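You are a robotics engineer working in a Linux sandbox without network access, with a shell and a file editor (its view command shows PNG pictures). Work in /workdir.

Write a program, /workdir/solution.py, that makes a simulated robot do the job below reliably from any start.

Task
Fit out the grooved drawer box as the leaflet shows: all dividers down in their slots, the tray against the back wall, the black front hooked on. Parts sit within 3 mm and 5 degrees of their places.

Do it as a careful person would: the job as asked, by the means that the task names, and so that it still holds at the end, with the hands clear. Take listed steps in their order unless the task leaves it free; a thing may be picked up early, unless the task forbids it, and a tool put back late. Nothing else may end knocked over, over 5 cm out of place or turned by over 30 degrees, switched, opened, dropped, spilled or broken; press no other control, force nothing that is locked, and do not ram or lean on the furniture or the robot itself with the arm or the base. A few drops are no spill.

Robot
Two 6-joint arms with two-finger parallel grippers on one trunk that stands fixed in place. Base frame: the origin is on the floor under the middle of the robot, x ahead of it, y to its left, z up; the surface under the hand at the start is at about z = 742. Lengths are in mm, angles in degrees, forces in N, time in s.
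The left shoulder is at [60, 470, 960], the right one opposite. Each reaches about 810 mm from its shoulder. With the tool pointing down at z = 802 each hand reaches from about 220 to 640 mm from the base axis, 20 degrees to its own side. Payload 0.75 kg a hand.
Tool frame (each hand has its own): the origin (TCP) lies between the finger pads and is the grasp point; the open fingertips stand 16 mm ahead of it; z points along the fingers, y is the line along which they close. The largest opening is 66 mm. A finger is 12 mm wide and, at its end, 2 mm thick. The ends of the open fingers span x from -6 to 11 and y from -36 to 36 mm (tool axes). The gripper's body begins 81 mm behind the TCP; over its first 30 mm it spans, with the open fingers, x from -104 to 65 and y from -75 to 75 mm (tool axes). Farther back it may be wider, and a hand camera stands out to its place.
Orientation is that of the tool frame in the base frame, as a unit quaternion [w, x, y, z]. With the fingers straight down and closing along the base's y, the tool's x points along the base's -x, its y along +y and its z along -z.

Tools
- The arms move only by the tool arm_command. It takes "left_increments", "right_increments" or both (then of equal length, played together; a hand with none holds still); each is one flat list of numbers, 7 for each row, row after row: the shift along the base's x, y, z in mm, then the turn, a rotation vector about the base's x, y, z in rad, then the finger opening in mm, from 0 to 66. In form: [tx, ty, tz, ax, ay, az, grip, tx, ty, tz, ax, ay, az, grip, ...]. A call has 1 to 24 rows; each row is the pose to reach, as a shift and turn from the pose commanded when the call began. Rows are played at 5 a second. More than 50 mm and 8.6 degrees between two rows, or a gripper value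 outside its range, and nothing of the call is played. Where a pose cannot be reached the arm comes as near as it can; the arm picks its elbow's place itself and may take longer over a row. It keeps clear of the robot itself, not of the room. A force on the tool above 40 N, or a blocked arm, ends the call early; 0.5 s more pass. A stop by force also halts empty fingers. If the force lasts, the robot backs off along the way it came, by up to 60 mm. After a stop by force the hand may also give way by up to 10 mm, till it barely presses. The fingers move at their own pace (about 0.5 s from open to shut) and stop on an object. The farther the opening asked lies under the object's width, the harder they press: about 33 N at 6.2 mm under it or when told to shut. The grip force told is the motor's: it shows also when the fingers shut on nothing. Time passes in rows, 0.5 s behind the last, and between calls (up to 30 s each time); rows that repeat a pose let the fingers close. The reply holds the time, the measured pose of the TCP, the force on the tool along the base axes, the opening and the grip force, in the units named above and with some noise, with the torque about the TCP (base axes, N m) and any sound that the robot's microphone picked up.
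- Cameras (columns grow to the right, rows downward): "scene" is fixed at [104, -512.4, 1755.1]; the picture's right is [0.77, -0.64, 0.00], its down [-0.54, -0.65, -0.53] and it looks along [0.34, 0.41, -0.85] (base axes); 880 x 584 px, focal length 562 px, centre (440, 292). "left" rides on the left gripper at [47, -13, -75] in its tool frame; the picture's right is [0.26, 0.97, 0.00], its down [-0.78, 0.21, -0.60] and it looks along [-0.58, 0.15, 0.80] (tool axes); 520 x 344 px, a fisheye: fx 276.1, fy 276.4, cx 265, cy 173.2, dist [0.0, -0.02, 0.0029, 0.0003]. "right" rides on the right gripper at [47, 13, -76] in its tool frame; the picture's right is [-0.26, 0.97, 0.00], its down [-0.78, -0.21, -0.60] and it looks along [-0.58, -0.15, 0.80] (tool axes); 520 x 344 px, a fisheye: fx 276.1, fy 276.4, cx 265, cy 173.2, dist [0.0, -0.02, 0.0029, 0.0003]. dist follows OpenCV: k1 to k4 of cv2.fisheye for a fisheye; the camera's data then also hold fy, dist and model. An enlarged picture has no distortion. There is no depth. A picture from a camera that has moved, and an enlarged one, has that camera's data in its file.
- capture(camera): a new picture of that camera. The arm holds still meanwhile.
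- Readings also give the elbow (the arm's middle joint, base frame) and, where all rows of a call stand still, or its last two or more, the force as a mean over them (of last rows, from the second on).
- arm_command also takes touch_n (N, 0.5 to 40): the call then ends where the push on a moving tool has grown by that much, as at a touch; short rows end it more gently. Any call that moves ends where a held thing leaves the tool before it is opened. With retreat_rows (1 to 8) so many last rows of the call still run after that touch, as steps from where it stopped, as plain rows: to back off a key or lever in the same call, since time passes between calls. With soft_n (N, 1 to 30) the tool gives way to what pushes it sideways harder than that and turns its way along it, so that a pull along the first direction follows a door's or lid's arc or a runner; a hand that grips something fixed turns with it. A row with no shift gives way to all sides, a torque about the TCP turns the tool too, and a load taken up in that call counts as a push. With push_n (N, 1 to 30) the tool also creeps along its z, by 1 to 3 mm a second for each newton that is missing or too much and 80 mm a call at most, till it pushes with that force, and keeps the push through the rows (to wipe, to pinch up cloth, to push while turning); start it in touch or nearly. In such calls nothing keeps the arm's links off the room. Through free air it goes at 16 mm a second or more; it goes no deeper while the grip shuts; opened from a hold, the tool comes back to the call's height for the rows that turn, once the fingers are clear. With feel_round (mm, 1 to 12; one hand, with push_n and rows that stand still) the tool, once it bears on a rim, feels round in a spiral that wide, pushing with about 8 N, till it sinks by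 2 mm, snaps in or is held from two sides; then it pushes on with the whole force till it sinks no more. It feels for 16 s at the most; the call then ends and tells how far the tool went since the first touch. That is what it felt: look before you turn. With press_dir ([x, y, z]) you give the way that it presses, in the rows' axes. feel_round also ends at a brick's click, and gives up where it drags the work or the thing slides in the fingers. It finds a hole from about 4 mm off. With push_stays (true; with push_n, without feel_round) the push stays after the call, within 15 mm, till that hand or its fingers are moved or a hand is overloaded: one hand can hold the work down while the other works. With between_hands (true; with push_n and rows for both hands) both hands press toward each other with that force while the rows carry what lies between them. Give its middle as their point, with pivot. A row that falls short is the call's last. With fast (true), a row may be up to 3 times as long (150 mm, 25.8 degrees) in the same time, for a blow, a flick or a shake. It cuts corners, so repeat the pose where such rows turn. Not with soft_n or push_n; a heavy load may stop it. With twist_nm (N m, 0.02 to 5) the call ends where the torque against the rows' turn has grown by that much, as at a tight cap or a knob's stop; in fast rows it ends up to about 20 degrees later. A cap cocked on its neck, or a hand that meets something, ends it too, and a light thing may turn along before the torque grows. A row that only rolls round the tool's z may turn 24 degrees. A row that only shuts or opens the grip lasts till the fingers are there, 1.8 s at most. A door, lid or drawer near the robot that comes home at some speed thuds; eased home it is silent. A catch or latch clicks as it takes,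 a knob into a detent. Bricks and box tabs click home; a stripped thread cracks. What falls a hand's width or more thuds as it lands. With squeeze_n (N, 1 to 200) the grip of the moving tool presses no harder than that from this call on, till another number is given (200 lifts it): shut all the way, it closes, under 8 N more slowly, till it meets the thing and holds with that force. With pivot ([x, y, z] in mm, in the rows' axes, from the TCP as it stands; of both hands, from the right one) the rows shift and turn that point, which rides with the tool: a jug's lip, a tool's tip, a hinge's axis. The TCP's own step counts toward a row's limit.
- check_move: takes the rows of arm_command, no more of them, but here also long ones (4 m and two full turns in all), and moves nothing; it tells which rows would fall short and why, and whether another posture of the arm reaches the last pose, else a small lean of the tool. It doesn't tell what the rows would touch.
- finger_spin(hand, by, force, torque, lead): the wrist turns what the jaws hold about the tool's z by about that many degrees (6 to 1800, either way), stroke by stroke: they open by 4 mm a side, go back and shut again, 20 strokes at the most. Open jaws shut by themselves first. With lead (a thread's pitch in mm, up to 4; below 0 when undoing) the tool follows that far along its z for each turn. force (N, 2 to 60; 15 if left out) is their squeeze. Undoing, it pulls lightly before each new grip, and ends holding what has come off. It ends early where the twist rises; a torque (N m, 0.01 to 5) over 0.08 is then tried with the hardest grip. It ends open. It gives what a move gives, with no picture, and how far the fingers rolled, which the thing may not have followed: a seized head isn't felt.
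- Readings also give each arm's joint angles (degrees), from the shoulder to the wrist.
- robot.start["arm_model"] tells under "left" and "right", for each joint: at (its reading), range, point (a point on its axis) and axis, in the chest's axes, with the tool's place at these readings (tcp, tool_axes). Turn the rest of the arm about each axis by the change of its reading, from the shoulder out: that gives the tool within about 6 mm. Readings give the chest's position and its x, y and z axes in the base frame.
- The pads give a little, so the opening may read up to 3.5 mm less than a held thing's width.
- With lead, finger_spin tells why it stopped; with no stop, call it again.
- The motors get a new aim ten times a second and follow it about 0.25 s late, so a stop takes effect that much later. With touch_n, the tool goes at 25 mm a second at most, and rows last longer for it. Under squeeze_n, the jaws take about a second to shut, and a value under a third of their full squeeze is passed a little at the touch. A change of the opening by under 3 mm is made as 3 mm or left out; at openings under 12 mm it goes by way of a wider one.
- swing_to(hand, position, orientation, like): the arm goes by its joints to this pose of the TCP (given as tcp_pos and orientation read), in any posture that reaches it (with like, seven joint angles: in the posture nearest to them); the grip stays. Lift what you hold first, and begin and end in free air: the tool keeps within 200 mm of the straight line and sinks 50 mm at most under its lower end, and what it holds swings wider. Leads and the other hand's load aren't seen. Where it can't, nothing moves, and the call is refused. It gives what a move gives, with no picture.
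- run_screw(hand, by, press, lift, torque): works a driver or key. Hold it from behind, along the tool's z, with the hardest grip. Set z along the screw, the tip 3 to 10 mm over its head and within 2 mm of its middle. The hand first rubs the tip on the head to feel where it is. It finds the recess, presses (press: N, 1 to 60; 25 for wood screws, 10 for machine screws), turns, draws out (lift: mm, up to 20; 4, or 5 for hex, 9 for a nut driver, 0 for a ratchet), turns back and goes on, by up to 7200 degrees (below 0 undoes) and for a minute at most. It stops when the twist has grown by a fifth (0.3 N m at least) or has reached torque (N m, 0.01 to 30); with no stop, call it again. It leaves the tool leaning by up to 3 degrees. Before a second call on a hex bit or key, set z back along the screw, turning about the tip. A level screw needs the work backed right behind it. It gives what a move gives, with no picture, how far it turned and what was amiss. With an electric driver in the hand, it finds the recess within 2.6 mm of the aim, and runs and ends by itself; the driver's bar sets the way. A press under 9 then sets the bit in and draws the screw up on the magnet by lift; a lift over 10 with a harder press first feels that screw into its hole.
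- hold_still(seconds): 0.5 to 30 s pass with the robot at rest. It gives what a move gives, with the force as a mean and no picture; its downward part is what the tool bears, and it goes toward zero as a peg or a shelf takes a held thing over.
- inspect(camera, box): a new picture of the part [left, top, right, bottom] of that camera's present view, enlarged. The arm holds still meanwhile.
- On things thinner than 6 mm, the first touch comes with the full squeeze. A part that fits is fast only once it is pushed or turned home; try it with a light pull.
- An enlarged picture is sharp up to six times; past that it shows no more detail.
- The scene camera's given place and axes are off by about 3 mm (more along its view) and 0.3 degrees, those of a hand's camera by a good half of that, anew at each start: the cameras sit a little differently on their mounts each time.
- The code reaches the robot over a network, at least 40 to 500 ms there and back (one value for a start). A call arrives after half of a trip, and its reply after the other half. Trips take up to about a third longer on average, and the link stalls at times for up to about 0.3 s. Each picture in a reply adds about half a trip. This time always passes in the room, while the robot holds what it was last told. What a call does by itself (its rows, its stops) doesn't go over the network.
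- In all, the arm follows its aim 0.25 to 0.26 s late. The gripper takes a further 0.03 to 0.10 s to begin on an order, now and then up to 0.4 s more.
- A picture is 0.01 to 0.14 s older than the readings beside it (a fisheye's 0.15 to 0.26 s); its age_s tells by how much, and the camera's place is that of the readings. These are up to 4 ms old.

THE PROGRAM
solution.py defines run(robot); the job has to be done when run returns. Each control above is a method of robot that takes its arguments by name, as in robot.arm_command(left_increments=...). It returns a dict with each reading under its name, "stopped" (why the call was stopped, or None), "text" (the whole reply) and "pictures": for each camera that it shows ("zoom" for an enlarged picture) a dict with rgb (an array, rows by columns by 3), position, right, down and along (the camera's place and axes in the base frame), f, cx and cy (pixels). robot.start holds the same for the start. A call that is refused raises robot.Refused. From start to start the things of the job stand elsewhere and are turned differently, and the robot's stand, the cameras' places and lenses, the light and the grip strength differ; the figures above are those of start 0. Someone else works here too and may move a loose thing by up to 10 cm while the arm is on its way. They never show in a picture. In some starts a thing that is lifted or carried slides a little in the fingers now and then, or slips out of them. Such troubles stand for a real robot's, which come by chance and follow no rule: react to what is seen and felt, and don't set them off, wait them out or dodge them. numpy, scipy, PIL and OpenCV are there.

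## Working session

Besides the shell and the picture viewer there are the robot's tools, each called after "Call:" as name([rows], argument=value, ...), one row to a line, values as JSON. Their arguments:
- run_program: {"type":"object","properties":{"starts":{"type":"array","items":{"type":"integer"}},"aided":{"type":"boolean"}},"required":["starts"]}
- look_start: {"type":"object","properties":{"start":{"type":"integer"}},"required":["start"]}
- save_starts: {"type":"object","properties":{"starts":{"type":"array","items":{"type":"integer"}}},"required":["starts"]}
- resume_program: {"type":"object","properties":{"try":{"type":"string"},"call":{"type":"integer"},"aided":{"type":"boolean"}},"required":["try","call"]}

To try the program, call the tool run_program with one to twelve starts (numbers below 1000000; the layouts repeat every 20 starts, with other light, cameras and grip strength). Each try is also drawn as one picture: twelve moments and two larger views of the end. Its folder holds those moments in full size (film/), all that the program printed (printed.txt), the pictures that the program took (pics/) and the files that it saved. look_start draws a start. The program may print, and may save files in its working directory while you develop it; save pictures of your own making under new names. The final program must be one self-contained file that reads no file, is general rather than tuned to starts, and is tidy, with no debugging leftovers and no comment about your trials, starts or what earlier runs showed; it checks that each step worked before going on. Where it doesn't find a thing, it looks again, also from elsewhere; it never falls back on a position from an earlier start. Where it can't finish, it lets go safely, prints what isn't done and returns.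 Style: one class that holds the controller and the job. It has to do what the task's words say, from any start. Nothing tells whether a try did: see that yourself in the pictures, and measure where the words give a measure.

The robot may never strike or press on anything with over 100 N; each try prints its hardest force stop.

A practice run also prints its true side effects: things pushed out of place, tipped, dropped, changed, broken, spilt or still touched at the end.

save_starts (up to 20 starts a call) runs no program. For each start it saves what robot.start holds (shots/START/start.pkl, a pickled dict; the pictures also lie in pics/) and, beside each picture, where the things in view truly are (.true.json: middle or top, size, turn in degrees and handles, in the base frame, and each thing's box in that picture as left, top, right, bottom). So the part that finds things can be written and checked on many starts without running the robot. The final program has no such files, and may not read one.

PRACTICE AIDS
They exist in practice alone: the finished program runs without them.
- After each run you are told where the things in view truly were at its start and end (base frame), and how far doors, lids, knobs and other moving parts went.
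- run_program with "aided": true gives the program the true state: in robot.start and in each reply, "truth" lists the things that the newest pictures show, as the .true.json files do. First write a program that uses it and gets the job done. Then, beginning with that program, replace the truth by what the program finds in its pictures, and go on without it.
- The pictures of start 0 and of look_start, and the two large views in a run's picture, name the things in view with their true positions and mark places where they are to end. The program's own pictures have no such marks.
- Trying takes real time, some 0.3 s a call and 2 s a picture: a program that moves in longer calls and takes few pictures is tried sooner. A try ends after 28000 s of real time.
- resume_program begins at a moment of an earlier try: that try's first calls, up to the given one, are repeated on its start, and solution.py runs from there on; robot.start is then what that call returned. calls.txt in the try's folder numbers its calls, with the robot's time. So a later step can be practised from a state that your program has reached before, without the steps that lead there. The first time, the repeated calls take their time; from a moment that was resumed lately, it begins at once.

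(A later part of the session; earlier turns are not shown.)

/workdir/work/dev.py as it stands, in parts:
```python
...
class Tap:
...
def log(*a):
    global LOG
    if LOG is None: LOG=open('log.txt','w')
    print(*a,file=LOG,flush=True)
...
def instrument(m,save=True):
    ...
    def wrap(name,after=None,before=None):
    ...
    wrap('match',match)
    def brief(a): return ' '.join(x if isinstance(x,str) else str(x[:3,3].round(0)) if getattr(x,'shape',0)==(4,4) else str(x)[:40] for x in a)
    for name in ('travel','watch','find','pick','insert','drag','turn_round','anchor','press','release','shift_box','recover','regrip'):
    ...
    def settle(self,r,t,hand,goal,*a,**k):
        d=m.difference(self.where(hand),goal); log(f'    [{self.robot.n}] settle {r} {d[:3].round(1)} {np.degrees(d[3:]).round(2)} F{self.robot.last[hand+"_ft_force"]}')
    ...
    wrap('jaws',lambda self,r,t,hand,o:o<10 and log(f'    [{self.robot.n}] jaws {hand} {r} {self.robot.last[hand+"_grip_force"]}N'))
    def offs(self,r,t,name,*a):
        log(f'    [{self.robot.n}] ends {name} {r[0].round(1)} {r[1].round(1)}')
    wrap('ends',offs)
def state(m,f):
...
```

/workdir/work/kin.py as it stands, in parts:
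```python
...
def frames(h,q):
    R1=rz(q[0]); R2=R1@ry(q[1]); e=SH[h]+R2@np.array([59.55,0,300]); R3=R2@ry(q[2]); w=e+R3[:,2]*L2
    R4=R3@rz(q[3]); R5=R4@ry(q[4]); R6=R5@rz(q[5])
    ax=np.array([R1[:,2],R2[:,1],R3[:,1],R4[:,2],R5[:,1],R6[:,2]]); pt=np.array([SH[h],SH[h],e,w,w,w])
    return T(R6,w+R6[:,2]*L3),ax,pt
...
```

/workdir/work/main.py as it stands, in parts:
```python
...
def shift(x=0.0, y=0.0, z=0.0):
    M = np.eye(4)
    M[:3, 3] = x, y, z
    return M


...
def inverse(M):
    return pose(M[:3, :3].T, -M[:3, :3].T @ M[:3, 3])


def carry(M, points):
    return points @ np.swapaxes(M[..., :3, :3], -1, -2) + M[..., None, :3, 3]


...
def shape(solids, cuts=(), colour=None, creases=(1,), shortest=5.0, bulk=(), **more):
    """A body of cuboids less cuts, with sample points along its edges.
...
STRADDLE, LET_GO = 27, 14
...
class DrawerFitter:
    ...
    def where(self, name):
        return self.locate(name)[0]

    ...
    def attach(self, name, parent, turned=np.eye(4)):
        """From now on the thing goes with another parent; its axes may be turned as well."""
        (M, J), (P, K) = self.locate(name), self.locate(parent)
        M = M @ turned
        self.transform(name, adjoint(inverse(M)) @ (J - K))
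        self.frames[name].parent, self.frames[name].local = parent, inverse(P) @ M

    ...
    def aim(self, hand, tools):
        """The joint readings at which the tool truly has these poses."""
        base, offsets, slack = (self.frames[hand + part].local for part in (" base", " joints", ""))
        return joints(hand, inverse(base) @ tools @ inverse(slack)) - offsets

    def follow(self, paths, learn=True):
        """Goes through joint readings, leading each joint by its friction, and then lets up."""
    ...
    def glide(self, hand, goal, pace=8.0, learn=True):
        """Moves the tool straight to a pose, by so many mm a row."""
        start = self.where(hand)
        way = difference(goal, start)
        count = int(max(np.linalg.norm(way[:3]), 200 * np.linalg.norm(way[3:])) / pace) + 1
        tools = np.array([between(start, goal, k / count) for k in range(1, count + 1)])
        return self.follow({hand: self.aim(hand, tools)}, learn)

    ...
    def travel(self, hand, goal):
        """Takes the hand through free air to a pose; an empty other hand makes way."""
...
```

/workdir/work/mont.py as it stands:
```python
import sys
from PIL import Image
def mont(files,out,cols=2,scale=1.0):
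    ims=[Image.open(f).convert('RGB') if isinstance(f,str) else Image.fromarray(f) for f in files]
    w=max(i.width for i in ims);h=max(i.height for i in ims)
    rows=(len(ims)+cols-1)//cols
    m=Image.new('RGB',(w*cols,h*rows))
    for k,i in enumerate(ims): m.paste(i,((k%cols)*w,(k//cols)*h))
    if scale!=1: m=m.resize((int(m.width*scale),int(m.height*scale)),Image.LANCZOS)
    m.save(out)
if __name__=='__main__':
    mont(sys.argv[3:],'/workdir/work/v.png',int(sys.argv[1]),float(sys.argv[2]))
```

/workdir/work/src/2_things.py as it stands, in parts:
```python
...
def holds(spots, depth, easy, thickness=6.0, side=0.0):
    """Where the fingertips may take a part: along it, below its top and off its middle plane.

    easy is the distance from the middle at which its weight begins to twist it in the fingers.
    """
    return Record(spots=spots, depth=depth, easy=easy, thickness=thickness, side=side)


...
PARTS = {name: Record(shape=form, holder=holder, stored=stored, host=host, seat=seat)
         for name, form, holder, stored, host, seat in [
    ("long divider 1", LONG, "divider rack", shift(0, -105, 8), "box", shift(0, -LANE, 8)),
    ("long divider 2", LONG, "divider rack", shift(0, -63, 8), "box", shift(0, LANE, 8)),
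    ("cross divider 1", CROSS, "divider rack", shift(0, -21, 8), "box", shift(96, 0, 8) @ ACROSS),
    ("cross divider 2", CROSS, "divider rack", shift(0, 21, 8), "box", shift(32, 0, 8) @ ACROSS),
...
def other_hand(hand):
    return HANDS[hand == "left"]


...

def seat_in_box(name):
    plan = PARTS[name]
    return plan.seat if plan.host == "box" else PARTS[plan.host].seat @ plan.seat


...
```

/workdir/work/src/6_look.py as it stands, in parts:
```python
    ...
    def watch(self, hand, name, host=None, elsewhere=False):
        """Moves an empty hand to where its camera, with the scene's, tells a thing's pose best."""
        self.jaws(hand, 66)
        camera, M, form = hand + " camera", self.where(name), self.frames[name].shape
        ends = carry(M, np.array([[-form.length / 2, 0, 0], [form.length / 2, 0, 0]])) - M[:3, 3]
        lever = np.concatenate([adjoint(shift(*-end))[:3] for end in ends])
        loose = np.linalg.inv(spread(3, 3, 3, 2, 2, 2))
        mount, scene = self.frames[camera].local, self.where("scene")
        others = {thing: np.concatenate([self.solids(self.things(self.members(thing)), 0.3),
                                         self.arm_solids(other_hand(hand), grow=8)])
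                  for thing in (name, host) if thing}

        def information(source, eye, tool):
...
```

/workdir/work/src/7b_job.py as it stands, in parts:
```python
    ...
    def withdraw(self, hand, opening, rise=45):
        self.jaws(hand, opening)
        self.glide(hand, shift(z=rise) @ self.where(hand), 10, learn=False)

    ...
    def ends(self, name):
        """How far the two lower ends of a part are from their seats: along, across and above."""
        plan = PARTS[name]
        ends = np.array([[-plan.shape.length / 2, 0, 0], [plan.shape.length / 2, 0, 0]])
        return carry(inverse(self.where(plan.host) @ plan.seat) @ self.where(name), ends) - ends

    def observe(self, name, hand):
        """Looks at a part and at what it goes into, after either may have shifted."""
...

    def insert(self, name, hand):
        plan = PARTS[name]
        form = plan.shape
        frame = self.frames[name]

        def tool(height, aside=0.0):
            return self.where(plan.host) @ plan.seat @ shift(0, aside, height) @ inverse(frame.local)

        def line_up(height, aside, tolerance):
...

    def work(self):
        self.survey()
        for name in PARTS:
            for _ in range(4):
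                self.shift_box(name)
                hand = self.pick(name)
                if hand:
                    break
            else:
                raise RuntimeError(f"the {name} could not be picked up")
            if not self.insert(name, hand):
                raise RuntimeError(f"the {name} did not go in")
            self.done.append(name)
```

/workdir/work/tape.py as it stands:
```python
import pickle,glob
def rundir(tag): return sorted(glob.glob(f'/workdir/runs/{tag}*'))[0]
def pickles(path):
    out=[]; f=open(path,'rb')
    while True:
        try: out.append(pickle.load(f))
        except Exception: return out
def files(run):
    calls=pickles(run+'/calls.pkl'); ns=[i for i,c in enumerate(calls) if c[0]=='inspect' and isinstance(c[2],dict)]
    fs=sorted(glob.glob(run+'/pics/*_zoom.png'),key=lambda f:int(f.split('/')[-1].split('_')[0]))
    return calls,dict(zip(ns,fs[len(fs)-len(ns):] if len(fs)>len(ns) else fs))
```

```bash
cd /workdir/work; python3 - <<'E'
p='src/7b_job.py'; s=open(p).read()
a=s.index('    def insert('); b=s.index('    def work(')
s=s[:a]+'''    def carrying(self, name, height, aside=0.0):
        """The tool's pose that puts a held part so far above and beside its seat."""
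        plan = PARTS[name]
        return self.where(plan.host) @ plan.seat @ shift(0, aside, height) @ inverse(self.frames[name].local)

    def line_up(self, name, hand, rim, aside, tolerance):
        """Brings a part's lower ends just over a rim and over their seats, by sight."""
        for _ in range(7):
            off = self.ends(name) - [0, aside, rim]
            miss, low = np.abs(off[:, :2]).max(), off[:, 2].min()
            if low < 1:
                self.glide(hand, shift(z=7 - low) @ self.where(hand), 5, learn=False)
            elif miss < tolerance and off[:, 2].max() < 6.5:
                return True
            else:
                rough = miss > 4 or np.ptp(off[:, 2]) > 8
                ends = carry(self.frames[name].local, lower_ends(PARTS[name].shape))
                self.settle(hand, self.carrying(name, rim + (14 if rough else 4), aside),
                            2.5 if rough else 0.6, ends, 6)
            self.observe(name, hand)
        return False

    def pass_rim(self, name, hand, rim, aside):
        """Lowers a part past a rim; where it lands on it, tries again and feels from side to side."""
        for sway in 0, 0, 1.5, 2.5, 3.5:
            self.line_up(name, hand, rim, aside, 1.0)
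            tools = [self.carrying(name, rim + 2 - 0.8 * k, aside + sway * np.sin(k * np.pi / 3))
                     for k in range(13)]
            self.follow({hand: self.aim(hand, np.array(tools if sway else tools[::3]))}, learn=False)
            if self.observe(name, hand)[:, 2].max() < rim - 3.5:
                return True
        return False

    def insert(self, name, hand):
        plan = PARTS[name]
        form = plan.shape
        aside = {"tray": -5.0, "front": 0.0}.get(name, 0.0)
        self.travel(hand, self.carrying(name, form.entry + 28, -15 if name == "front" else aside))
        self.watch(other_hand(hand), name, plan.host)
        self.observe(name, hand)
        if not self.pass_rim(name, hand, form.entry, aside):
            return False
        for height in [h for h in (46, 12) if h < form.entry - 15] + [-1.5]:
            self.glide(hand, self.carrying(name, height, aside), 5, learn=False)
            off = self.observe(name, hand)
        if name == "tray":
            self.glide(hand, self.carrying(name, 0, 3), 3, learn=False)
            off = self.observe(name, hand)
        self.attach(name, plan.host)
        self.withdraw(hand, form.holds.thickness + LET_GO, 70)
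        off = self.observe(name, hand)
        return np.abs(off).max() < 6

'''+s[b:]
s=s.replace("""        ends = np.array([[-plan.shape.length / 2, 0, 0], [plan.shape.length / 2, 0, 0]])
        return carry""","""        ends = lower_ends(plan.shape)
        return carry""")
open(p,'w').write(s)
p='src/2_things.py'; s=open(p).read()
s=s.replace('''def seat_in_box(name):''','''def lower_ends(form):
    return np.array([[-form.length / 2, 0, 0], [form.length / 2, 0, 0]])


def seat_in_box(name):''')
open(p,'w').write(s)
p='src/6_look.py'; s=open(p).read()
s=s.replace("carry(M, np.array([[-form.length / 2, 0, 0], [form.length / 2, 0, 0]])) - M[:3, 3]","carry(M, lower_ends(form)) - M[:3, 3]")
open(p,'w').write(s)
p='dev.py'; s=open(p).read()
s=s.replace("""    def offs(self,r,t,name,*a):
        log(f'    [{self.robot.n}] ends {name} {r[0].round(1)} {r[1].round(1)}')
    wrap('ends',offs)""","""    def offs(self,r,t,name,hand,*a):
        P=m.PARTS[name]; D=m.inverse(self.where(P.host)@P.seat)@self.where(name); r=self.ends(name)
        g=(m.inverse(self.where(name))@self.where(hand)@m.FINGERTIP)
        log(f'    [{self.robot.n}] ends {name} {r[0].round(1)} {r[1].round(1)} roll {np.degrees(D[2,1]):.1f} grip {g[:3,3].round(1)} p{np.degrees(np.arcsin(g[0,2])):.1f} r{np.degrees(g[1,2]):.1f} y{np.degrees(g[1,0]):.1f} F{self.robot.last[hand+"_ft_force"]}')
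    wrap('observe',offs)
    wrap('line_up',lambda self,r,t,*a:log('    line_up',r))
    wrap('pass_rim',lambda self,r,t,*a:log('    pass_rim',r))""")
s=s.replace("def brief(a): return ' '.join(x if isinstance(x,str) else str(x[:3,3].round(0)) if getattr(x,'shape',0)==(4,4) else str(x)[:40] for x in a)","def brief(a): return ' '.join(x if isinstance(x,str) else str(x[:3,3].round(0)) if getattr(x,'shape',0)==(4,4) else f'{len(x)} to {x[-1][:2,3].round(0)} {np.degrees(np.arctan2(x[-1][1,0],x[-1][0,0])):.0f}' if isinstance(x,list) and x and getattr(x[0],'shape',0)==(4,4) else str(x)[:40] for x in a)")
open(p,'w').write(s)
E
python3 dev.py; python3 -c "import main"
```

```text
(no output)
```

Call:
run_program(starts=[23,20], aided=true)

```text
start 23: the program ran to its end; ended at 820 s after 468 calls; force stops 0; side effects: none; picture: runs/013_start23/film.png
truly, at the start (base frame, mm): grooved drawer box middle [491.0, -2.0, 784.0], turned -173.0 degrees; long divider middle [493.0, 236.0, 769.0], turned 9.0 degrees; cross divider middle [481.0, 320.0, 769.0], turned 9.0 degrees; short divider middle [468.0, 403.0, 769.0], turned 9.0 degrees; long divider middle [487.0, 278.0, 769.0], turned 9.0 degrees; cross divider middle [474.0, 361.0, 769.0], turned 9.0 degrees; short divider middle [462.0, 444.0, 769.0], turned 9.0 degrees; top tray middle [558.0, -384.0, 755.0], turned -93.0 degrees; tray divider middle [354.0, -406.0, 761.0], turned -6.0 degrees; tray divider middle [349.0, -450.0, 761.0], turned -6.0 degrees; hook-on drawer front middle [457.0, -274.0, 805.0], turned -90.0 degrees; divider holder middle [477.0, 340.0, 751.0], turned -81.0 degrees; front holder middle [457.0, -275.0, 754.0], turned -90.0 degrees; small holder middle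 [351.0, -428.0, 747.0], turned -96.0 degrees
truly, at the end (base frame, mm): grooved drawer box middle [410.0, 59.0, 784.0], turned -173.0 degrees; long divider middle [405.0, 96.0, 771.0], turned 7.0 degrees; cross divider middle [315.0, 48.0, 771.0], turned -83.0 degrees; short divider middle [437.0, 103.0, 771.0], turned 97.0 degrees; long divider middle [415.0, 22.0, 771.0], turned 7.0 degrees; cross divider middle [378.0, 55.0, 771.0], turned -83.0 degrees; short divider middle [511.0, 30.0, 771.0], turned -84.0 degrees; top tray middle [558.0, -384.0, 755.0], turned -93.0 degrees; tray divider middle [354.0, -406.0, 761.0], turned -6.0 degrees; tray divider middle [349.0, -450.0, 761.0], turned -6.0 degrees; hook-on drawer front middle [457.0, -274.0, 805.0], turned -90.0 degrees; divider holder middle [477.0, 340.0, 751.0], turned -81.0 degrees; drawer leaflet middle [818.0, -72.0, 873.0], turned -98.0 degrees; front holder middle [457.0, -275.0, 754.0], turned -90.0 degrees
truly, parts that move: white mailer left inner wall turns from 90 (shut) to 0 (open) degrees: 0 at the start, 0 to 0 on the way, 0 at the end; white mailer left wall top turns from 90 (shut) to 0 (open) degrees: 0 at the start, 0 to 0 on the way, 0 at the end; white mailer left front ear turns from 90 (shut) to 0 (open) degrees: -0 at the start, -0 to -0 on the way, -0 at the end
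ERR the short divider 2 did not go in

start 20: the program ran to its end; ended at 241 s after 97 calls; force stops 1, the hardest at 40 N; side effects: none; picture: runs/013_start20/film.png
truly, at the start (base frame, mm): grooved drawer box middle [495.0, -35.0, 784.0], turned -90.0 degrees; long divider middle [513.0, 236.0, 769.0], turned -1.0 degrees; cross divider middle [514.0, 320.0, 769.0], turned -1.0 degrees; short divider middle [515.0, 404.0, 769.0], turned -1.0 degrees; long divider middle [514.0, 278.0, 769.0], turned -1.0 degrees; cross divider middle [515.0, 362.0, 769.0], turned -1.0 degrees; short divider middle [516.0, 446.0, 769.0], turned -1.0 degrees; top tray middle [563.0, -414.0, 755.0], turned -92.0 degrees; tray divider middle [358.0, -409.0, 761.0], turned -7.0 degrees; tray divider middle [353.0, -453.0, 761.0], turned -7.0 degrees; hook-on drawer front middle [510.0, -291.0, 805.0], turned -98.0 degrees; divider holder middle [515.0, 341.0, 751.0], turned -91.0 degrees; front holder middle [510.0, -292.0, 754.0], turned -98.0 degrees
truly, at the end (base frame, mm): grooved drawer box middle [400.0, 36.0, 784.0], turned -100.0 degrees; long divider middle [364.0, 43.0, 798.0], turned -100.0 degrees; cross divider middle [514.0, 320.0, 769.0], turned -1.0 degrees; short divider middle [515.0, 404.0, 769.0], turned -1.0 degrees; long divider middle [514.0, 278.0, 769.0], turned -1.0 degrees; cross divider middle [515.0, 362.0, 769.0], turned -1.0 degrees; short divider middle [516.0, 446.0, 769.0], turned -1.0 degrees; top tray middle [563.0, -414.0, 755.0], turned -92.0 degrees; tray divider middle [358.0, -409.0, 761.0], turned -7.0 degrees; tray divider middle [353.0, -453.0, 761.0], turned -7.0 degrees; hook-on drawer front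 middle [510.0, -291.0, 805.0], turned -98.0 degrees; front holder middle [510.0, -292.0, 754.0], turned -98.0 degrees; divider holder middle [515.0, 341.0, 751.0], turned -91.0 degrees; drawer leaflet middle [810.0, 73.0, 873.0], turned -88.0 degrees
truly, parts that move: white mailer left inner wall turns from 90 (shut) to 0 (open) degrees: 0 at the start, 0 to 0 on the way, 0 at the end; white mailer left wall top turns from 90 (shut) to 0 (open) degrees: 0 at the start, 0 to 0 on the way, 0 at the end; white mailer left front ear turns from 90 (shut) to 0 (open) degrees: -0 at the start, -0 to -0 on the way, -0 at the end
ERR the long divider 1 did not go in
```

```bash
cd /workdir; sed -n '/insert long/,$p' runs/013_start20/log.txt | grep -v " box:" | head -50 | cut -c1-170; echo; grep "insert\|ends\|STOP\|line_up\|pass_rim" runs/013_start23/log.txt | cut -c1-150 | sed 's/divider//'
```

```text
[61 t171] insert long divider 1 left
[61 t171] travel left [361.  34. 894.]
      route lack 8 rows 50 0.7s
[64 t185] watch right long divider 1 box
[65 t186] travel right [ 146.  -70. 1078.]
      route lack 44 rows 53 0.5s
    #69r #70s long divider 1: 0.86 n170 d[-0.1 -0.5 -1.5][ 0.4 -0.1 -0.1]
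    #69r #70s long divider 1 wide: 0.86 n171 d[-0.1 -0.4 -1.5][ 0.4 -0.1 -0.1]
    [71] ends long divider 1 [  0.1   0.7 103.3] [  0.1  -1.2 102.2] roll 0.6 grip [12.2  0.3 23.6] p-0.1 r-0.4 y-0.1 F[1.4, -1.8, -0.6]
    [73] settle True [-0.3 -0.1 -0.9] [ 0.1  -0.11  0.09] F[-2.3, 4.3, -2.7]
    #74r #75s long divider 1: 0.80 n165 d[-0.2 -0.2 -0.3][-0.   0.  -0.1]
    #74r #75s long divider 1 wide: 0.80 n165 d[-0.2 -0.2 -0.3][-0.   0.  -0.1]
    [76] ends long divider 1 [-0.1 -0.3 80.6] [-0.1 -0.2 79.8] roll 0.1 grip [12.5  0.3 23.8] p-0.1 r-0.4 y-0.2 F[-2.0, 3.1, -2.3]
    line_up True
    #78r #79s long divider 1: 0.80 n155 d[0.3 0.1 0.3][-0.  -0.6  0. ]
    #78r #79s long divider 1 wide: 0.80 n156 d[0.3 0.1 0.3][-0.  -0.6  0. ]
    [80] ends long divider 1 [ 1.1  0.3 67.4] [ 1.1  0.4 71.1] roll -0.1 grip [12.4  0.3 23.4] p-0.7 r-0.4 y-0.1 F[1.2, -2.1, -1.2]
    pass_rim True
    #82r #83s long divider 1: 0.81 n144 d[ 1.9 -0.1 -0.7][ 0.1 -5.4  0. ]
    #82r #83s long divider 1 wide: 0.80 n148 d[ 2.  -0.1 -0.8][ 0.2 -5.6 -0. ]
    [84] ends long divider 1 [ 2.8 -0.1 38.4] [ 1.2  0.7 70.7] roll 0.3 grip [12.8  0.4 22.9] p-6.1 r-0.5 y-0.1 F[0.5, -0.3, 11.3]
STOPPED 85 arm_command stopped in row 7 (left hand): the force on the tool passed its limit at 40 N (the readings are from after the stop); the commanded pose is now the 
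    #86r #87s long divider 1: 0.81 n141 d[2.1 0.  0.3][-0.2 -6.7  0.2]
    #86r #87s long divider 1 wide: 0.83 n139 d[2.1 0.  0.3][-0.1 -6.7  0.1]
    [88] ends long divider 1 [ 5.7 -0.6 17.9] [ 1.3 -0.5 71.4] roll 0.4 grip [13.3  0.3 21.4] p-12.8 r-0.3 y0.0 F[11.5, -17.2, -6.4]
    #90r #91s long divider 1: 0.48 n116 d[2.2 0.6 0.9][-0.2 -7.2  0.3]
    #90r #91s long divider 1 wide: 0.77 n112 d[3.1 0.3 5.2][ 0.  -9.1  0.2]
    [92] ends long divider 1 [ 7.   0.4 -0.3] [ 2.3  1.2 54.9] roll 0.5 grip [12.7  0.1 14.6] p-21.8 r-0.2 y0.2 F[-5.8, 8.1, 15.1]
    #95r #96s long divider 1: 0.82 n167 d[-1.  -0.1  0. ][ 0.  -0.1 -0.1]
    [97] ends long divider 1 [ 6.1  0.6 -0.6] [ 1.3  0.7 55.1] roll 0.6 grip [24.5  1.8 79.7] p-21.7 r-0.4 y0.3 F[9.2, -13.1, 0.0]
   insert -> False 7.6s
  divider rack: [514.3 343.4 739.9] yaw -0.8 tilt 0.0 in None side 0
  long divider 1: [363.2  41.3 777.2] yaw -100.2 tilt 9.9 in box side 0
  long divider 2: [513.3 280.4 747.9] yaw -0.8 tilt 0.0 in divider rack side 0
  cross divider 1: [514.  322.4 747.9] yaw -0.8 tilt 0.0 in divider rack side 0
  cross divider 2: [514.6 364.4 747.9] yaw -0.8 tilt 0.0 in divider rack side 0
  short divider 1: [515.2 406.4 747.9] yaw -0.8 tilt 0.0 in divider rack side 0
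  short divider 2: [515.8 448.4 747.9] yaw -0.8 tilt 0.0 in divider rack side 0
  front holder: [ 508.2 -290.1  740. ] yaw 172.2 tilt 0.0 in None side 0
  front: [ 508.2 -290.1  748. ] yaw 172.2 tilt 0.0 in front holder side 0
  tray: [ 560.6 -412.1  740. ] yaw 177.9 tilt 0.0 in None side 0
  small holder: [ 353.3 -429.1  739.9] yaw -7.1 tilt 0.1 in None side 0
  tray divider 1: [ 356.1 -407.3  747.9] yaw -7.1 tilt 0.1 in small holder side 0
  tray divider 2: [ 350.6 -451.   747.9] yaw -7.1 tilt 0.1 in small holder side 0
  left offsets [-1.43 -0.01  0.06  4.5  -0.5   0.93] sag [-0.02  1.12  0.47 -0.01  0.05 -0.02] fric [0.19 0.8  0.33 0.3  0.32 0.1 ]
  right offsets [ 0.23  0.31 -0.41  0.07  0.29 -0.23] sag [-0.    1.13  0.43  0.02  0.02 -0.  ] fric [0.17 0.72 0.37 0.23 0.27 0.25]
  mat 360.0 leaflet [717.  34. 805.] [100.   255.83  65.  ]

[58 t147] insert long  1 left
    [67] ends long  1 [  0.2   0.5 107.2] [  0.2  -0.8 105.5] roll -0.0 grip [-12.5  -0.2  23.3] p0.1 r-0.2 y-0.2 F[3.4, -2.8, 0.8]
    [76] ends long  1 [-0.4 -0.4 81.3] [-0.4 -0.5 80.7] roll -0.1 grip [-12.5  -0.1  23.5] p0.2 r-0.2 y-0.1 F[-3.5, 3.5, -2.0]
    line_up True
    [80] ends long  1 [-0.3  0.3 68.9] [-0.3  0.  69.2] roll -0.0 grip [-12.3  -0.2  23.7] p0.0 r-0.4 y-0.3 F[2.1, -2.7, -0.4]
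    pass_rim True
    [84] ends long  1 [-0.9 -0.1 46.3] [-0.9 -0.1 45.8] roll -0.0 grip [-12.3  -0.2  23.5] p0.0 r-0.5 y-0.4 F[0.0, 0.5, -0.7]
    [88] ends long  1 [-0.5 -0.1 11.5] [-0.5 -0.3 11.8] roll -0.0 grip [-12.2  -0.2  23.6] p-0.1 r-0.5 y-0.3 F[-1.5, 1.9, -1.1]
    [92] ends long  1 [-0.8 -0.1  0.1] [-0.8 -0.4 -0.2] roll -0.2 grip [-12.1  -0.3  23.4] p-0.1 r-0.4 y-0.3 F[0.7, -0.8, 1.0]
    [97] ends long  1 [-0.8 -0.2  0.2] [-0.8 -0.3 -0.3] roll 0.1 grip [-12.   -0.2  90.8] p0.2 r-0.9 y-0.4 F[6.0, -7.3, -1.0]
   insert -> True 7.8s
[108 t238] insert long  2 left
    [114] ends long  2 [  0.8   1.2 105.1] [  0.8  -0.7 105.4] roll -0.3 grip [12.9 -0.2 22.9] p-9.9 r0.1 y-0.2 F[0.2, 0.4, 0.2]
    [119] ends long  2 [-0.3  0.3 81.8] [-0.3  0.7 81.3] roll 0.3 grip [13.1 -0.3 22.8] p-9.7 r-0.2 y-0.1 F[3.1, -3.1, 0.8]
    line_up True
    [123] ends long  2 [-0.1  0.  69.5] [-0.1 -0.  67.5] roll -0.1 grip [13.3 -0.2 22.6] p-9.5 r-0.2 y-0.2 F[5.4, -9.5, 0.1]
    pass_rim True
    [127] ends long  2 [ 1.   0.1 45. ] [ 1.   0.9 44.8] roll -0.0 grip [13.1 -0.2 22.7] p-9.4 r-0.1 y-0.2 F[-1.6, 2.5, -0.3]
    [131] ends long  2 [-0.3 -0.2 10.8] [-0.3 -0.1 11.3] roll -0.3 grip [13.4 -0.2 23. ] p-9.4 r0.1 y-0.4 F[3.1, -3.6, -0.4]
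    [135] ends long  2 [-0.3  0.9 -0.2] [-0.3  0.8 -0.5] roll 0.1 grip [13.6 -0.2 23. ] p-9.3 r0.1 y-0.3 F[3.3, -5.5, 0.6]
    [140] ends long  2 [-0.4  0.8 -0.2] [-0.4  0.8 -0.4] roll 0.1 grip [15.1 -0.6 88.4] p-8.9 r-0.3 y-0.1 F[-2.3, 4.2, -2.7]
   insert -> True 7.1s
[152 t319] insert cross  1 left
    [161] ends cross  1 [  1.3   0.5 102.6] [  1.2  -0.8 100.1] roll 0.2 grip [-1.1 -0.1 26.8] p0.6 r-0.2 y-0.4 F[0.7, -0.9, -1.2]
    [169] ends cross  1 [-0.2 -0.2 80.9] [-0.2  0.2 80.8] roll 0.1 grip [-1.1 -0.1 26.9] p0.5 r-0.3 y-0.4 F[1.1, -2.3, -0.1]
    line_up True
    [173] ends cross  1 [ 0.2 -0.6 68.9] [ 0.2 -1.2 69.3] roll -0.1 grip [-1.3 -0.1 26.7] p0.4 r-0.3 y-0.3 F[1.9, -3.4, 0.1]
    pass_rim True
    [177] ends cross  1 [ 0.5 -0.4 46.1] [ 0.5 -0.4 44.3] roll 0.0 grip [-1.4 -0.2 26.9] p0.8 r-0.3 y-0.4 F[0.3, -1.3, -0.8]
    [181] ends cross  1 [ 0.4 -0.2  9.9] [ 0.4 -1.  10.6] roll 0.1 grip [-1.4 -0.2 27.1] p0.5 r-0.5 y-0.4 F[0.2, 0.0, -2.0]
    [185] ends cross  1 [3.1 0.  0.8] [ 3.1 -0.5  1.9] roll 0.7 grip [-3.2 -0.3 26.6] p0.4 r-1.1 y-0.4 F[-3.9, 4.2, 0.4]
    [190] ends cross  1 [3.7 0.3 1.1] [ 3.7 -0.3  2.1] roll 1.6 grip [-3.8  2.2 94.4] p0.3 r-1.9 y-0.7 F[0.1, 0.5, -2.4]
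   insert -> True 7.4s
[202 t418] insert cross  2 left
    [207] ends cross  2 [  1.6  -0.9 104.7] [  1.6  -3.1 104.5] roll -0.1 grip [ 0.1  0.  22.4] p-0.0 r-0.2 y-0.3 F[3.4, -5.8, -1.0]
    [216] ends cross  2 [ 0.5 -0.2 80.3] [ 0.5 -0.3 80.5] roll -0.3 grip [-0.1 -0.  22.5] p-0.0 r-0.0 y-0.4 F[3.2, -5.0, -0.6]
    line_up True
    [220] ends cross  2 [ 2.5  0.  65.3] [ 2.1  0.6 78.7] roll 0.0 grip [-0.5 -0.  21.8] p-3.2 r0.1 y-0.4 F[2.9, -4.4, 0.1]
    [224] ends cross  2 [ 2.4  0.1 81.2] [ 2.   0.6 94.7] roll 0.0 grip [-0.4  0.  22.4] p-3.5 r-0.0 y-0.4 F[1.9, -2.8, -1.6]
    [228] ends cross  2 [ 0.6 -0.3 93.1] [ 0.6 -0.2 93.2] roll 0.2 grip [-0.5  0.  21.9] p-3.2 r-0.1 y-0.4 F[2.0, -2.0, 0.2]
    [237] ends cross  2 [-0.1 -0.7 80.2] [-0.1 -1.3 80.7] roll -0.3 grip [-0.9 -0.1 21.8] p-3.4 r-0.1 y-0.5 F[-4.1, 3.9, -2.6]
    [246] ends cross  2 [-0.1  0.4 81.6] [-0.1  1.4 81.7] roll 0.1 grip [-0.5 -0.  22.3] p-3.4 r-0.1 y-0.5 F[0.0, 1.3, -0.6]
    [255] ends cross  2 [ 0.3 -0.1 79.7] [ 0.3 -1.  80.3] roll -0.2 grip [-0.5 -0.  21.9] p-3.3 r-0.1 y-0.6 F[6.2, -7.1, 0.1]
    line_up True
    [259] ends cross  2 [ 2.1  0.4 66.1] [ 1.8  1.7 78.8] roll -0.0 grip [-1.  -0.1 21.4] p-6.5 r0.1 y-0.5 F[2.0, -3.4, 1.1]
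    [263] ends cross  2 [ 1.1 -0.1 82.2] [ 0.8  1.6 93.9] roll -0.1 grip [-0.7 -0.  22.1] p-6.5 r0.1 y-0.5 F[0.2, 0.2, -2.2]
    [267] ends cross  2 [-1.  -0.6 91.2] [-1.   0.2 90.6] roll 0.2 grip [-0.5 -0.  21.9] p-6.5 r-0.0 y-0.5 F[-3.4, 5.7, -2.9]
    [276] ends cross  2 [ 1.2  0.2 82.4] [ 1.2  0.2 83.4] roll 0.0 grip [-0.8 -0.1 21.6] p-6.6 r-0.1 y-0.6 F[5.4, -7.9, 1.1]
    [284] ends cross  2 [-0.3 -0.3 80. ] [-0.3 -0.3 80. ] roll -0.1 grip [-0.7 -0.1 22.1] p-6.6 r0.0 y-0.6 F[-3.4, 4.2, -2.9]
    line_up True
    [288] ends cross  2 [ 1.6  0.3 66.2] [ 1.5 -1.7 74.7] roll 0.0 grip [-1. -0. 24.] p-8.5 r0.1 y-0.6 F[0.6, -0.8, -0.6]
    [292] ends cross  2 [ 1.2  0.5 83.7] [ 1.  -1.8 92.4] roll 0.1 grip [-0.7 -0.  24.5] p-8.6 r0.1 y-0.6 F[-3.0, 4.4, -2.1]
    [296] ends cross  2 [-0.5 -0.2 94.1] [-0.5 -0.5 94.7] roll -0.1 grip [-0.2 -0.  24.2] p-8.5 r0.1 y-0.6 F[-1.5, 2.5, 0.4]
    [305] ends cross  2 [ 0.5  0.7 81.1] [ 0.5  1.  80.8] roll 0.1 grip [-0.3 -0.1 24.6] p-8.6 r-0.0 y-0.6 F[-3.0, 3.6, -1.6]
    line_up True
    [309] ends cross  2 [ 2.1  0.5 66.5] [ 1.8  0.6 79. ] roll -0.1 grip [-1.  -0.1 23.8] p-11.5 r0.1 y-0.5 F[0.5, -1.7, -0.1]
    [313] ends cross  2 [ 1.3  0.3 82. ] [ 1.   0.3 94. ] roll -0.1 grip [-0.9 -0.1 24.2] p-11.5 r0.0 y-0.5 F[-0.9, 1.2, -1.7]
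    [317] ends cross  2 [-0.3 -0.1 91.7] [-0.3 -0.4 91.8] roll 0.0 grip [-0.7 -0.  24.1] p-11.4 r-0.1 y-0.5 F[-2.2, 4.3, -1.5]
    [323] ends cross  2 [ 0.2 -0.2 80.2] [ 0.2  0.1 80.4] roll 0.0 grip [-0.5 -0.1 24. ] p-11.5 r-0.1 y-0.5 F[0.0, 0.2, -2.0]
    line_up True
    [327] ends cross  2 [ 0.3 -0.1 71.1] [ 0.3 -1.  70.1] roll -0.1 grip [-0.5 -0.1 24. ] p-11.2 r-0.0 y-0.5 F[-8.0, 11.9, -1.9]
    pass_rim True
    [331] ends cross  2 [ 0.6  0.1 43.5] [ 0.6 -1.1 43.6] roll -0.0 grip [-0.7 -0.2 23.7] p-11.3 r-0.2 y-0.5 F[6.0, -9.1, -2.8]
    [335] ends cross  2 [ 0.3 -0.1 10.3] [ 0.3 -0.9 10.2] roll 0.6 grip [-0.7 -0.2 23.5] p-11.2 r-0.7 y-0.4 F[5.0, -8.3, -1.4]
    [339] ends cross  2 [0.3 0.2 0.5] [ 0.3 -1.   1.4] roll 0.2 grip [-0.7 -0.2 23.8] p-11.5 r-0.8 y-0.4 F[-4.6, 6.9, 0.1]
    [344] ends cross  2 [0.2 0.2 0.2] [ 0.2 -1.   1.1] roll 0.3 grip [-0.6  0.4 91.3] p-11.5 r-0.9 y-0.3 F[4.3, -5.9, -0.8]
   insert -> True 18.1s
[355 t636] insert short  1 left
    [362] ends short  1 [ 5.7  2.8 90.8] [  4.4   1.6 110.5] roll 0.3 grip [21.1 -0.6 25.5] p-7.3 r-0.3 y-0.2 F[0.4, -0.8, -1.0]
    [366] ends short  1 [-0.  -2.  91.3] [-0.  -0.9 92.3] roll -0.1 grip [21.7 -0.5 25.5] p-7.7 r-0.4 y-0.0 F[0.9, -0.6, -0.5]
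    [370] ends short  1 [-0.1 -0.4 81.2] [-0.1 -0.1 81.4] roll -0.0 grip [21.9 -0.5 25.7] p-7.6 r-0.4 y0.0 F[-0.3, 0.1, -2.1]
    line_up True
    [374] ends short  1 [-0.6  1.3 68.6] [-0.9 -0.4 77.1] roll -0.4 grip [21.3 -0.5 25.2] p-11.3 r-0.4 y-0.0 F[1.9, -1.2, 0.9]
    [378] ends short  1 [ 0.6  0.5 83.5] [ 0.2 -0.6 94.3] roll -0.6 grip [21.5 -0.5 25. ] p-12.3 r-0.3 y0.0 F[3.3, -2.4, -1.4]
    [382] ends short  1 [-0.2 -0.7 92.2] [-0.2 -1.1 92.3] roll -0.3 grip [21.5 -0.5 25.1] p-12.4 r-0.3 y0.1 F[0.5, -1.0, -0.8]
    [389] ends short  1 [ 0.3 -0.3 81.1] [ 0.3 -0.3 81.1] roll -0.0 grip [21.2 -0.5 25.4] p-12.4 r-0.4 y0.1 F[-1.5, 1.1, -0.4]
    line_up True
    [393] ends short  1 [-0.2  1.3 67.9] [-0.2  0.8 69. ] roll 0.2 grip [21.  -0.4 25.3] p-12.7 r-0.5 y0.2 F[-2.9, 0.8, -2.1]
    pass_rim True
    [397] ends short  1 [-0.4  1.3 46.3] [-0.4  0.9 46.3] roll 0.0 grip [21.2 -0.5 25.3] p-12.6 r-0.3 y0.1 F[1.2, -0.4, -1.2]
    [401] ends short  1 [-0.1  0.7 11.2] [-0.1  0.3 12. ] roll -0.4 grip [21.5 -0.5 25.3] p-12.7 r0.1 y0.0 F[-4.1, 3.9, -0.9]
    [405] ends short  1 [-0.4  0.5  0.5] [-0.4  0.4  2.1] roll -0.2 grip [21.5 -0.4 24.5] p-13.4 r0.4 y-0.1 F[-3.6, 3.1, 0.1]
    [410] ends short  1 [-0.7  0.1  1.4] [-0.7  0.1  1.7] roll -1.2 grip [21.3 -2.8 94.6] p-12.8 r1.2 y-0.3 F[0.3, 0.1, -1.7]
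   insert -> True 8.6s
[422 t745] insert short  2 left
    [429] ends short  2 [  1.8  -1.5 104.8] [  1.8  -0.7 104. ] roll -0.7 grip [-36.7   0.   23.2] p20.2 r0.4 y0.6 F[-3.2, 2.4, -1.3]
    [438] ends short  2 [-0.6 -1.1 81. ] [-0.6 -1.6 81.1] roll -0.1 grip [-36.2   0.1  23. ] p20.1 r0.4 y0.6 F[1.6, -1.4, -1.2]
    [447] ends short  2 [-0.3 -0.9 80.4] [-0.3 -0.7 80.3] roll -0.2 grip [-36.4   0.1  22.7] p20.1 r0.4 y0.6 F[0.0, -0.5, -0.9]
    line_up True
    [451] ends short  2 [ 0.3 -0.2 70.4] [ 0.3  0.4 70.6] roll -0.1 grip [-36.4   0.2  22.2] p20.1 r0.4 y0.6 F[8.8, -5.8, 0.0]
    pass_rim True
    [455] ends short  2 [-0.5 -0.2 46.5] [-0.5  0.4 45.7] roll 0.1 grip [-36.4   0.3  22.2] p20.5 r0.3 y0.6 F[-7.6, 6.8, -2.2]
    [459] ends short  2 [ 0.6 -0.2 13.7] [ 0.6  0.4 13.7] roll 0.2 grip [-36.6   0.2  21.8] p20.4 r0.1 y0.5 F[2.5, -1.5, -0.4]
    [463] ends short  2 [5.9 2.4 4.9] [5.9 2.1 3. ] roll 4.5 grip [-41.6  -0.2  18.8] p21.4 r-3.9 y-1.1 F[-8.8, 7.0, -0.4]
    [468] ends short  2 [3.7 2.3 6.3] [3.7 2.4 3.4] roll 5.4 grip [-41.    6.2  86.3] p21.6 r-5.0 y-1.4 F[-1.5, 1.9, -1.8]
   insert -> False 6.9s
```

```bash
cd /workdir; sed -n '1,3p;216,222p' runs/013_start23/calls.txt; ls runs/013_start23/fits | head -60 | tr '\n' ' '; cd work; python3 fits.py 013_start23 214 218 219 372 373 -c 3 -s 1.1
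```

```text
1 1.3 s swing_to
2 6.8 s arm_command
3 12.4 s arm_command
216 443.5 s hold_still
217 446.1 s arm_command
218 446.4 s inspect
219 446.8 s inspect
220 448.4 s hold_still
221 450.9 s arm_command
222 451.2 s inspect
all.pkl s101.pkl s112.pkl s117.pkl s121.pkl s125.pkl s129.pkl s133.pkl s138.pkl s145.pkl s159.pkl s167.pkl s171.pkl s175.pkl s179.pkl s183.pkl s188.pkl s194.pkl s205.pkl s214.pkl s218.pkl s222.pkl s226.pkl s235.pkl s24.pkl s244.pkl s253.pkl s257.pkl s261.pkl s265.pkl s274.pkl s282.pkl s286.pkl s290.pkl s294.pkl s30.pkl s303.pkl s307.pkl s311.pkl s315.pkl s321.pkl s325.pkl s329.pkl s333.pkl s337.pkl s342.pkl s348.pkl s360.pkl s364.pkl s368.pkl s372.pkl s376.pkl s380.pkl s387.pkl s391.pkl s395.pkl s399.pkl s403.pkl s408.pkl s415.pkl 
```

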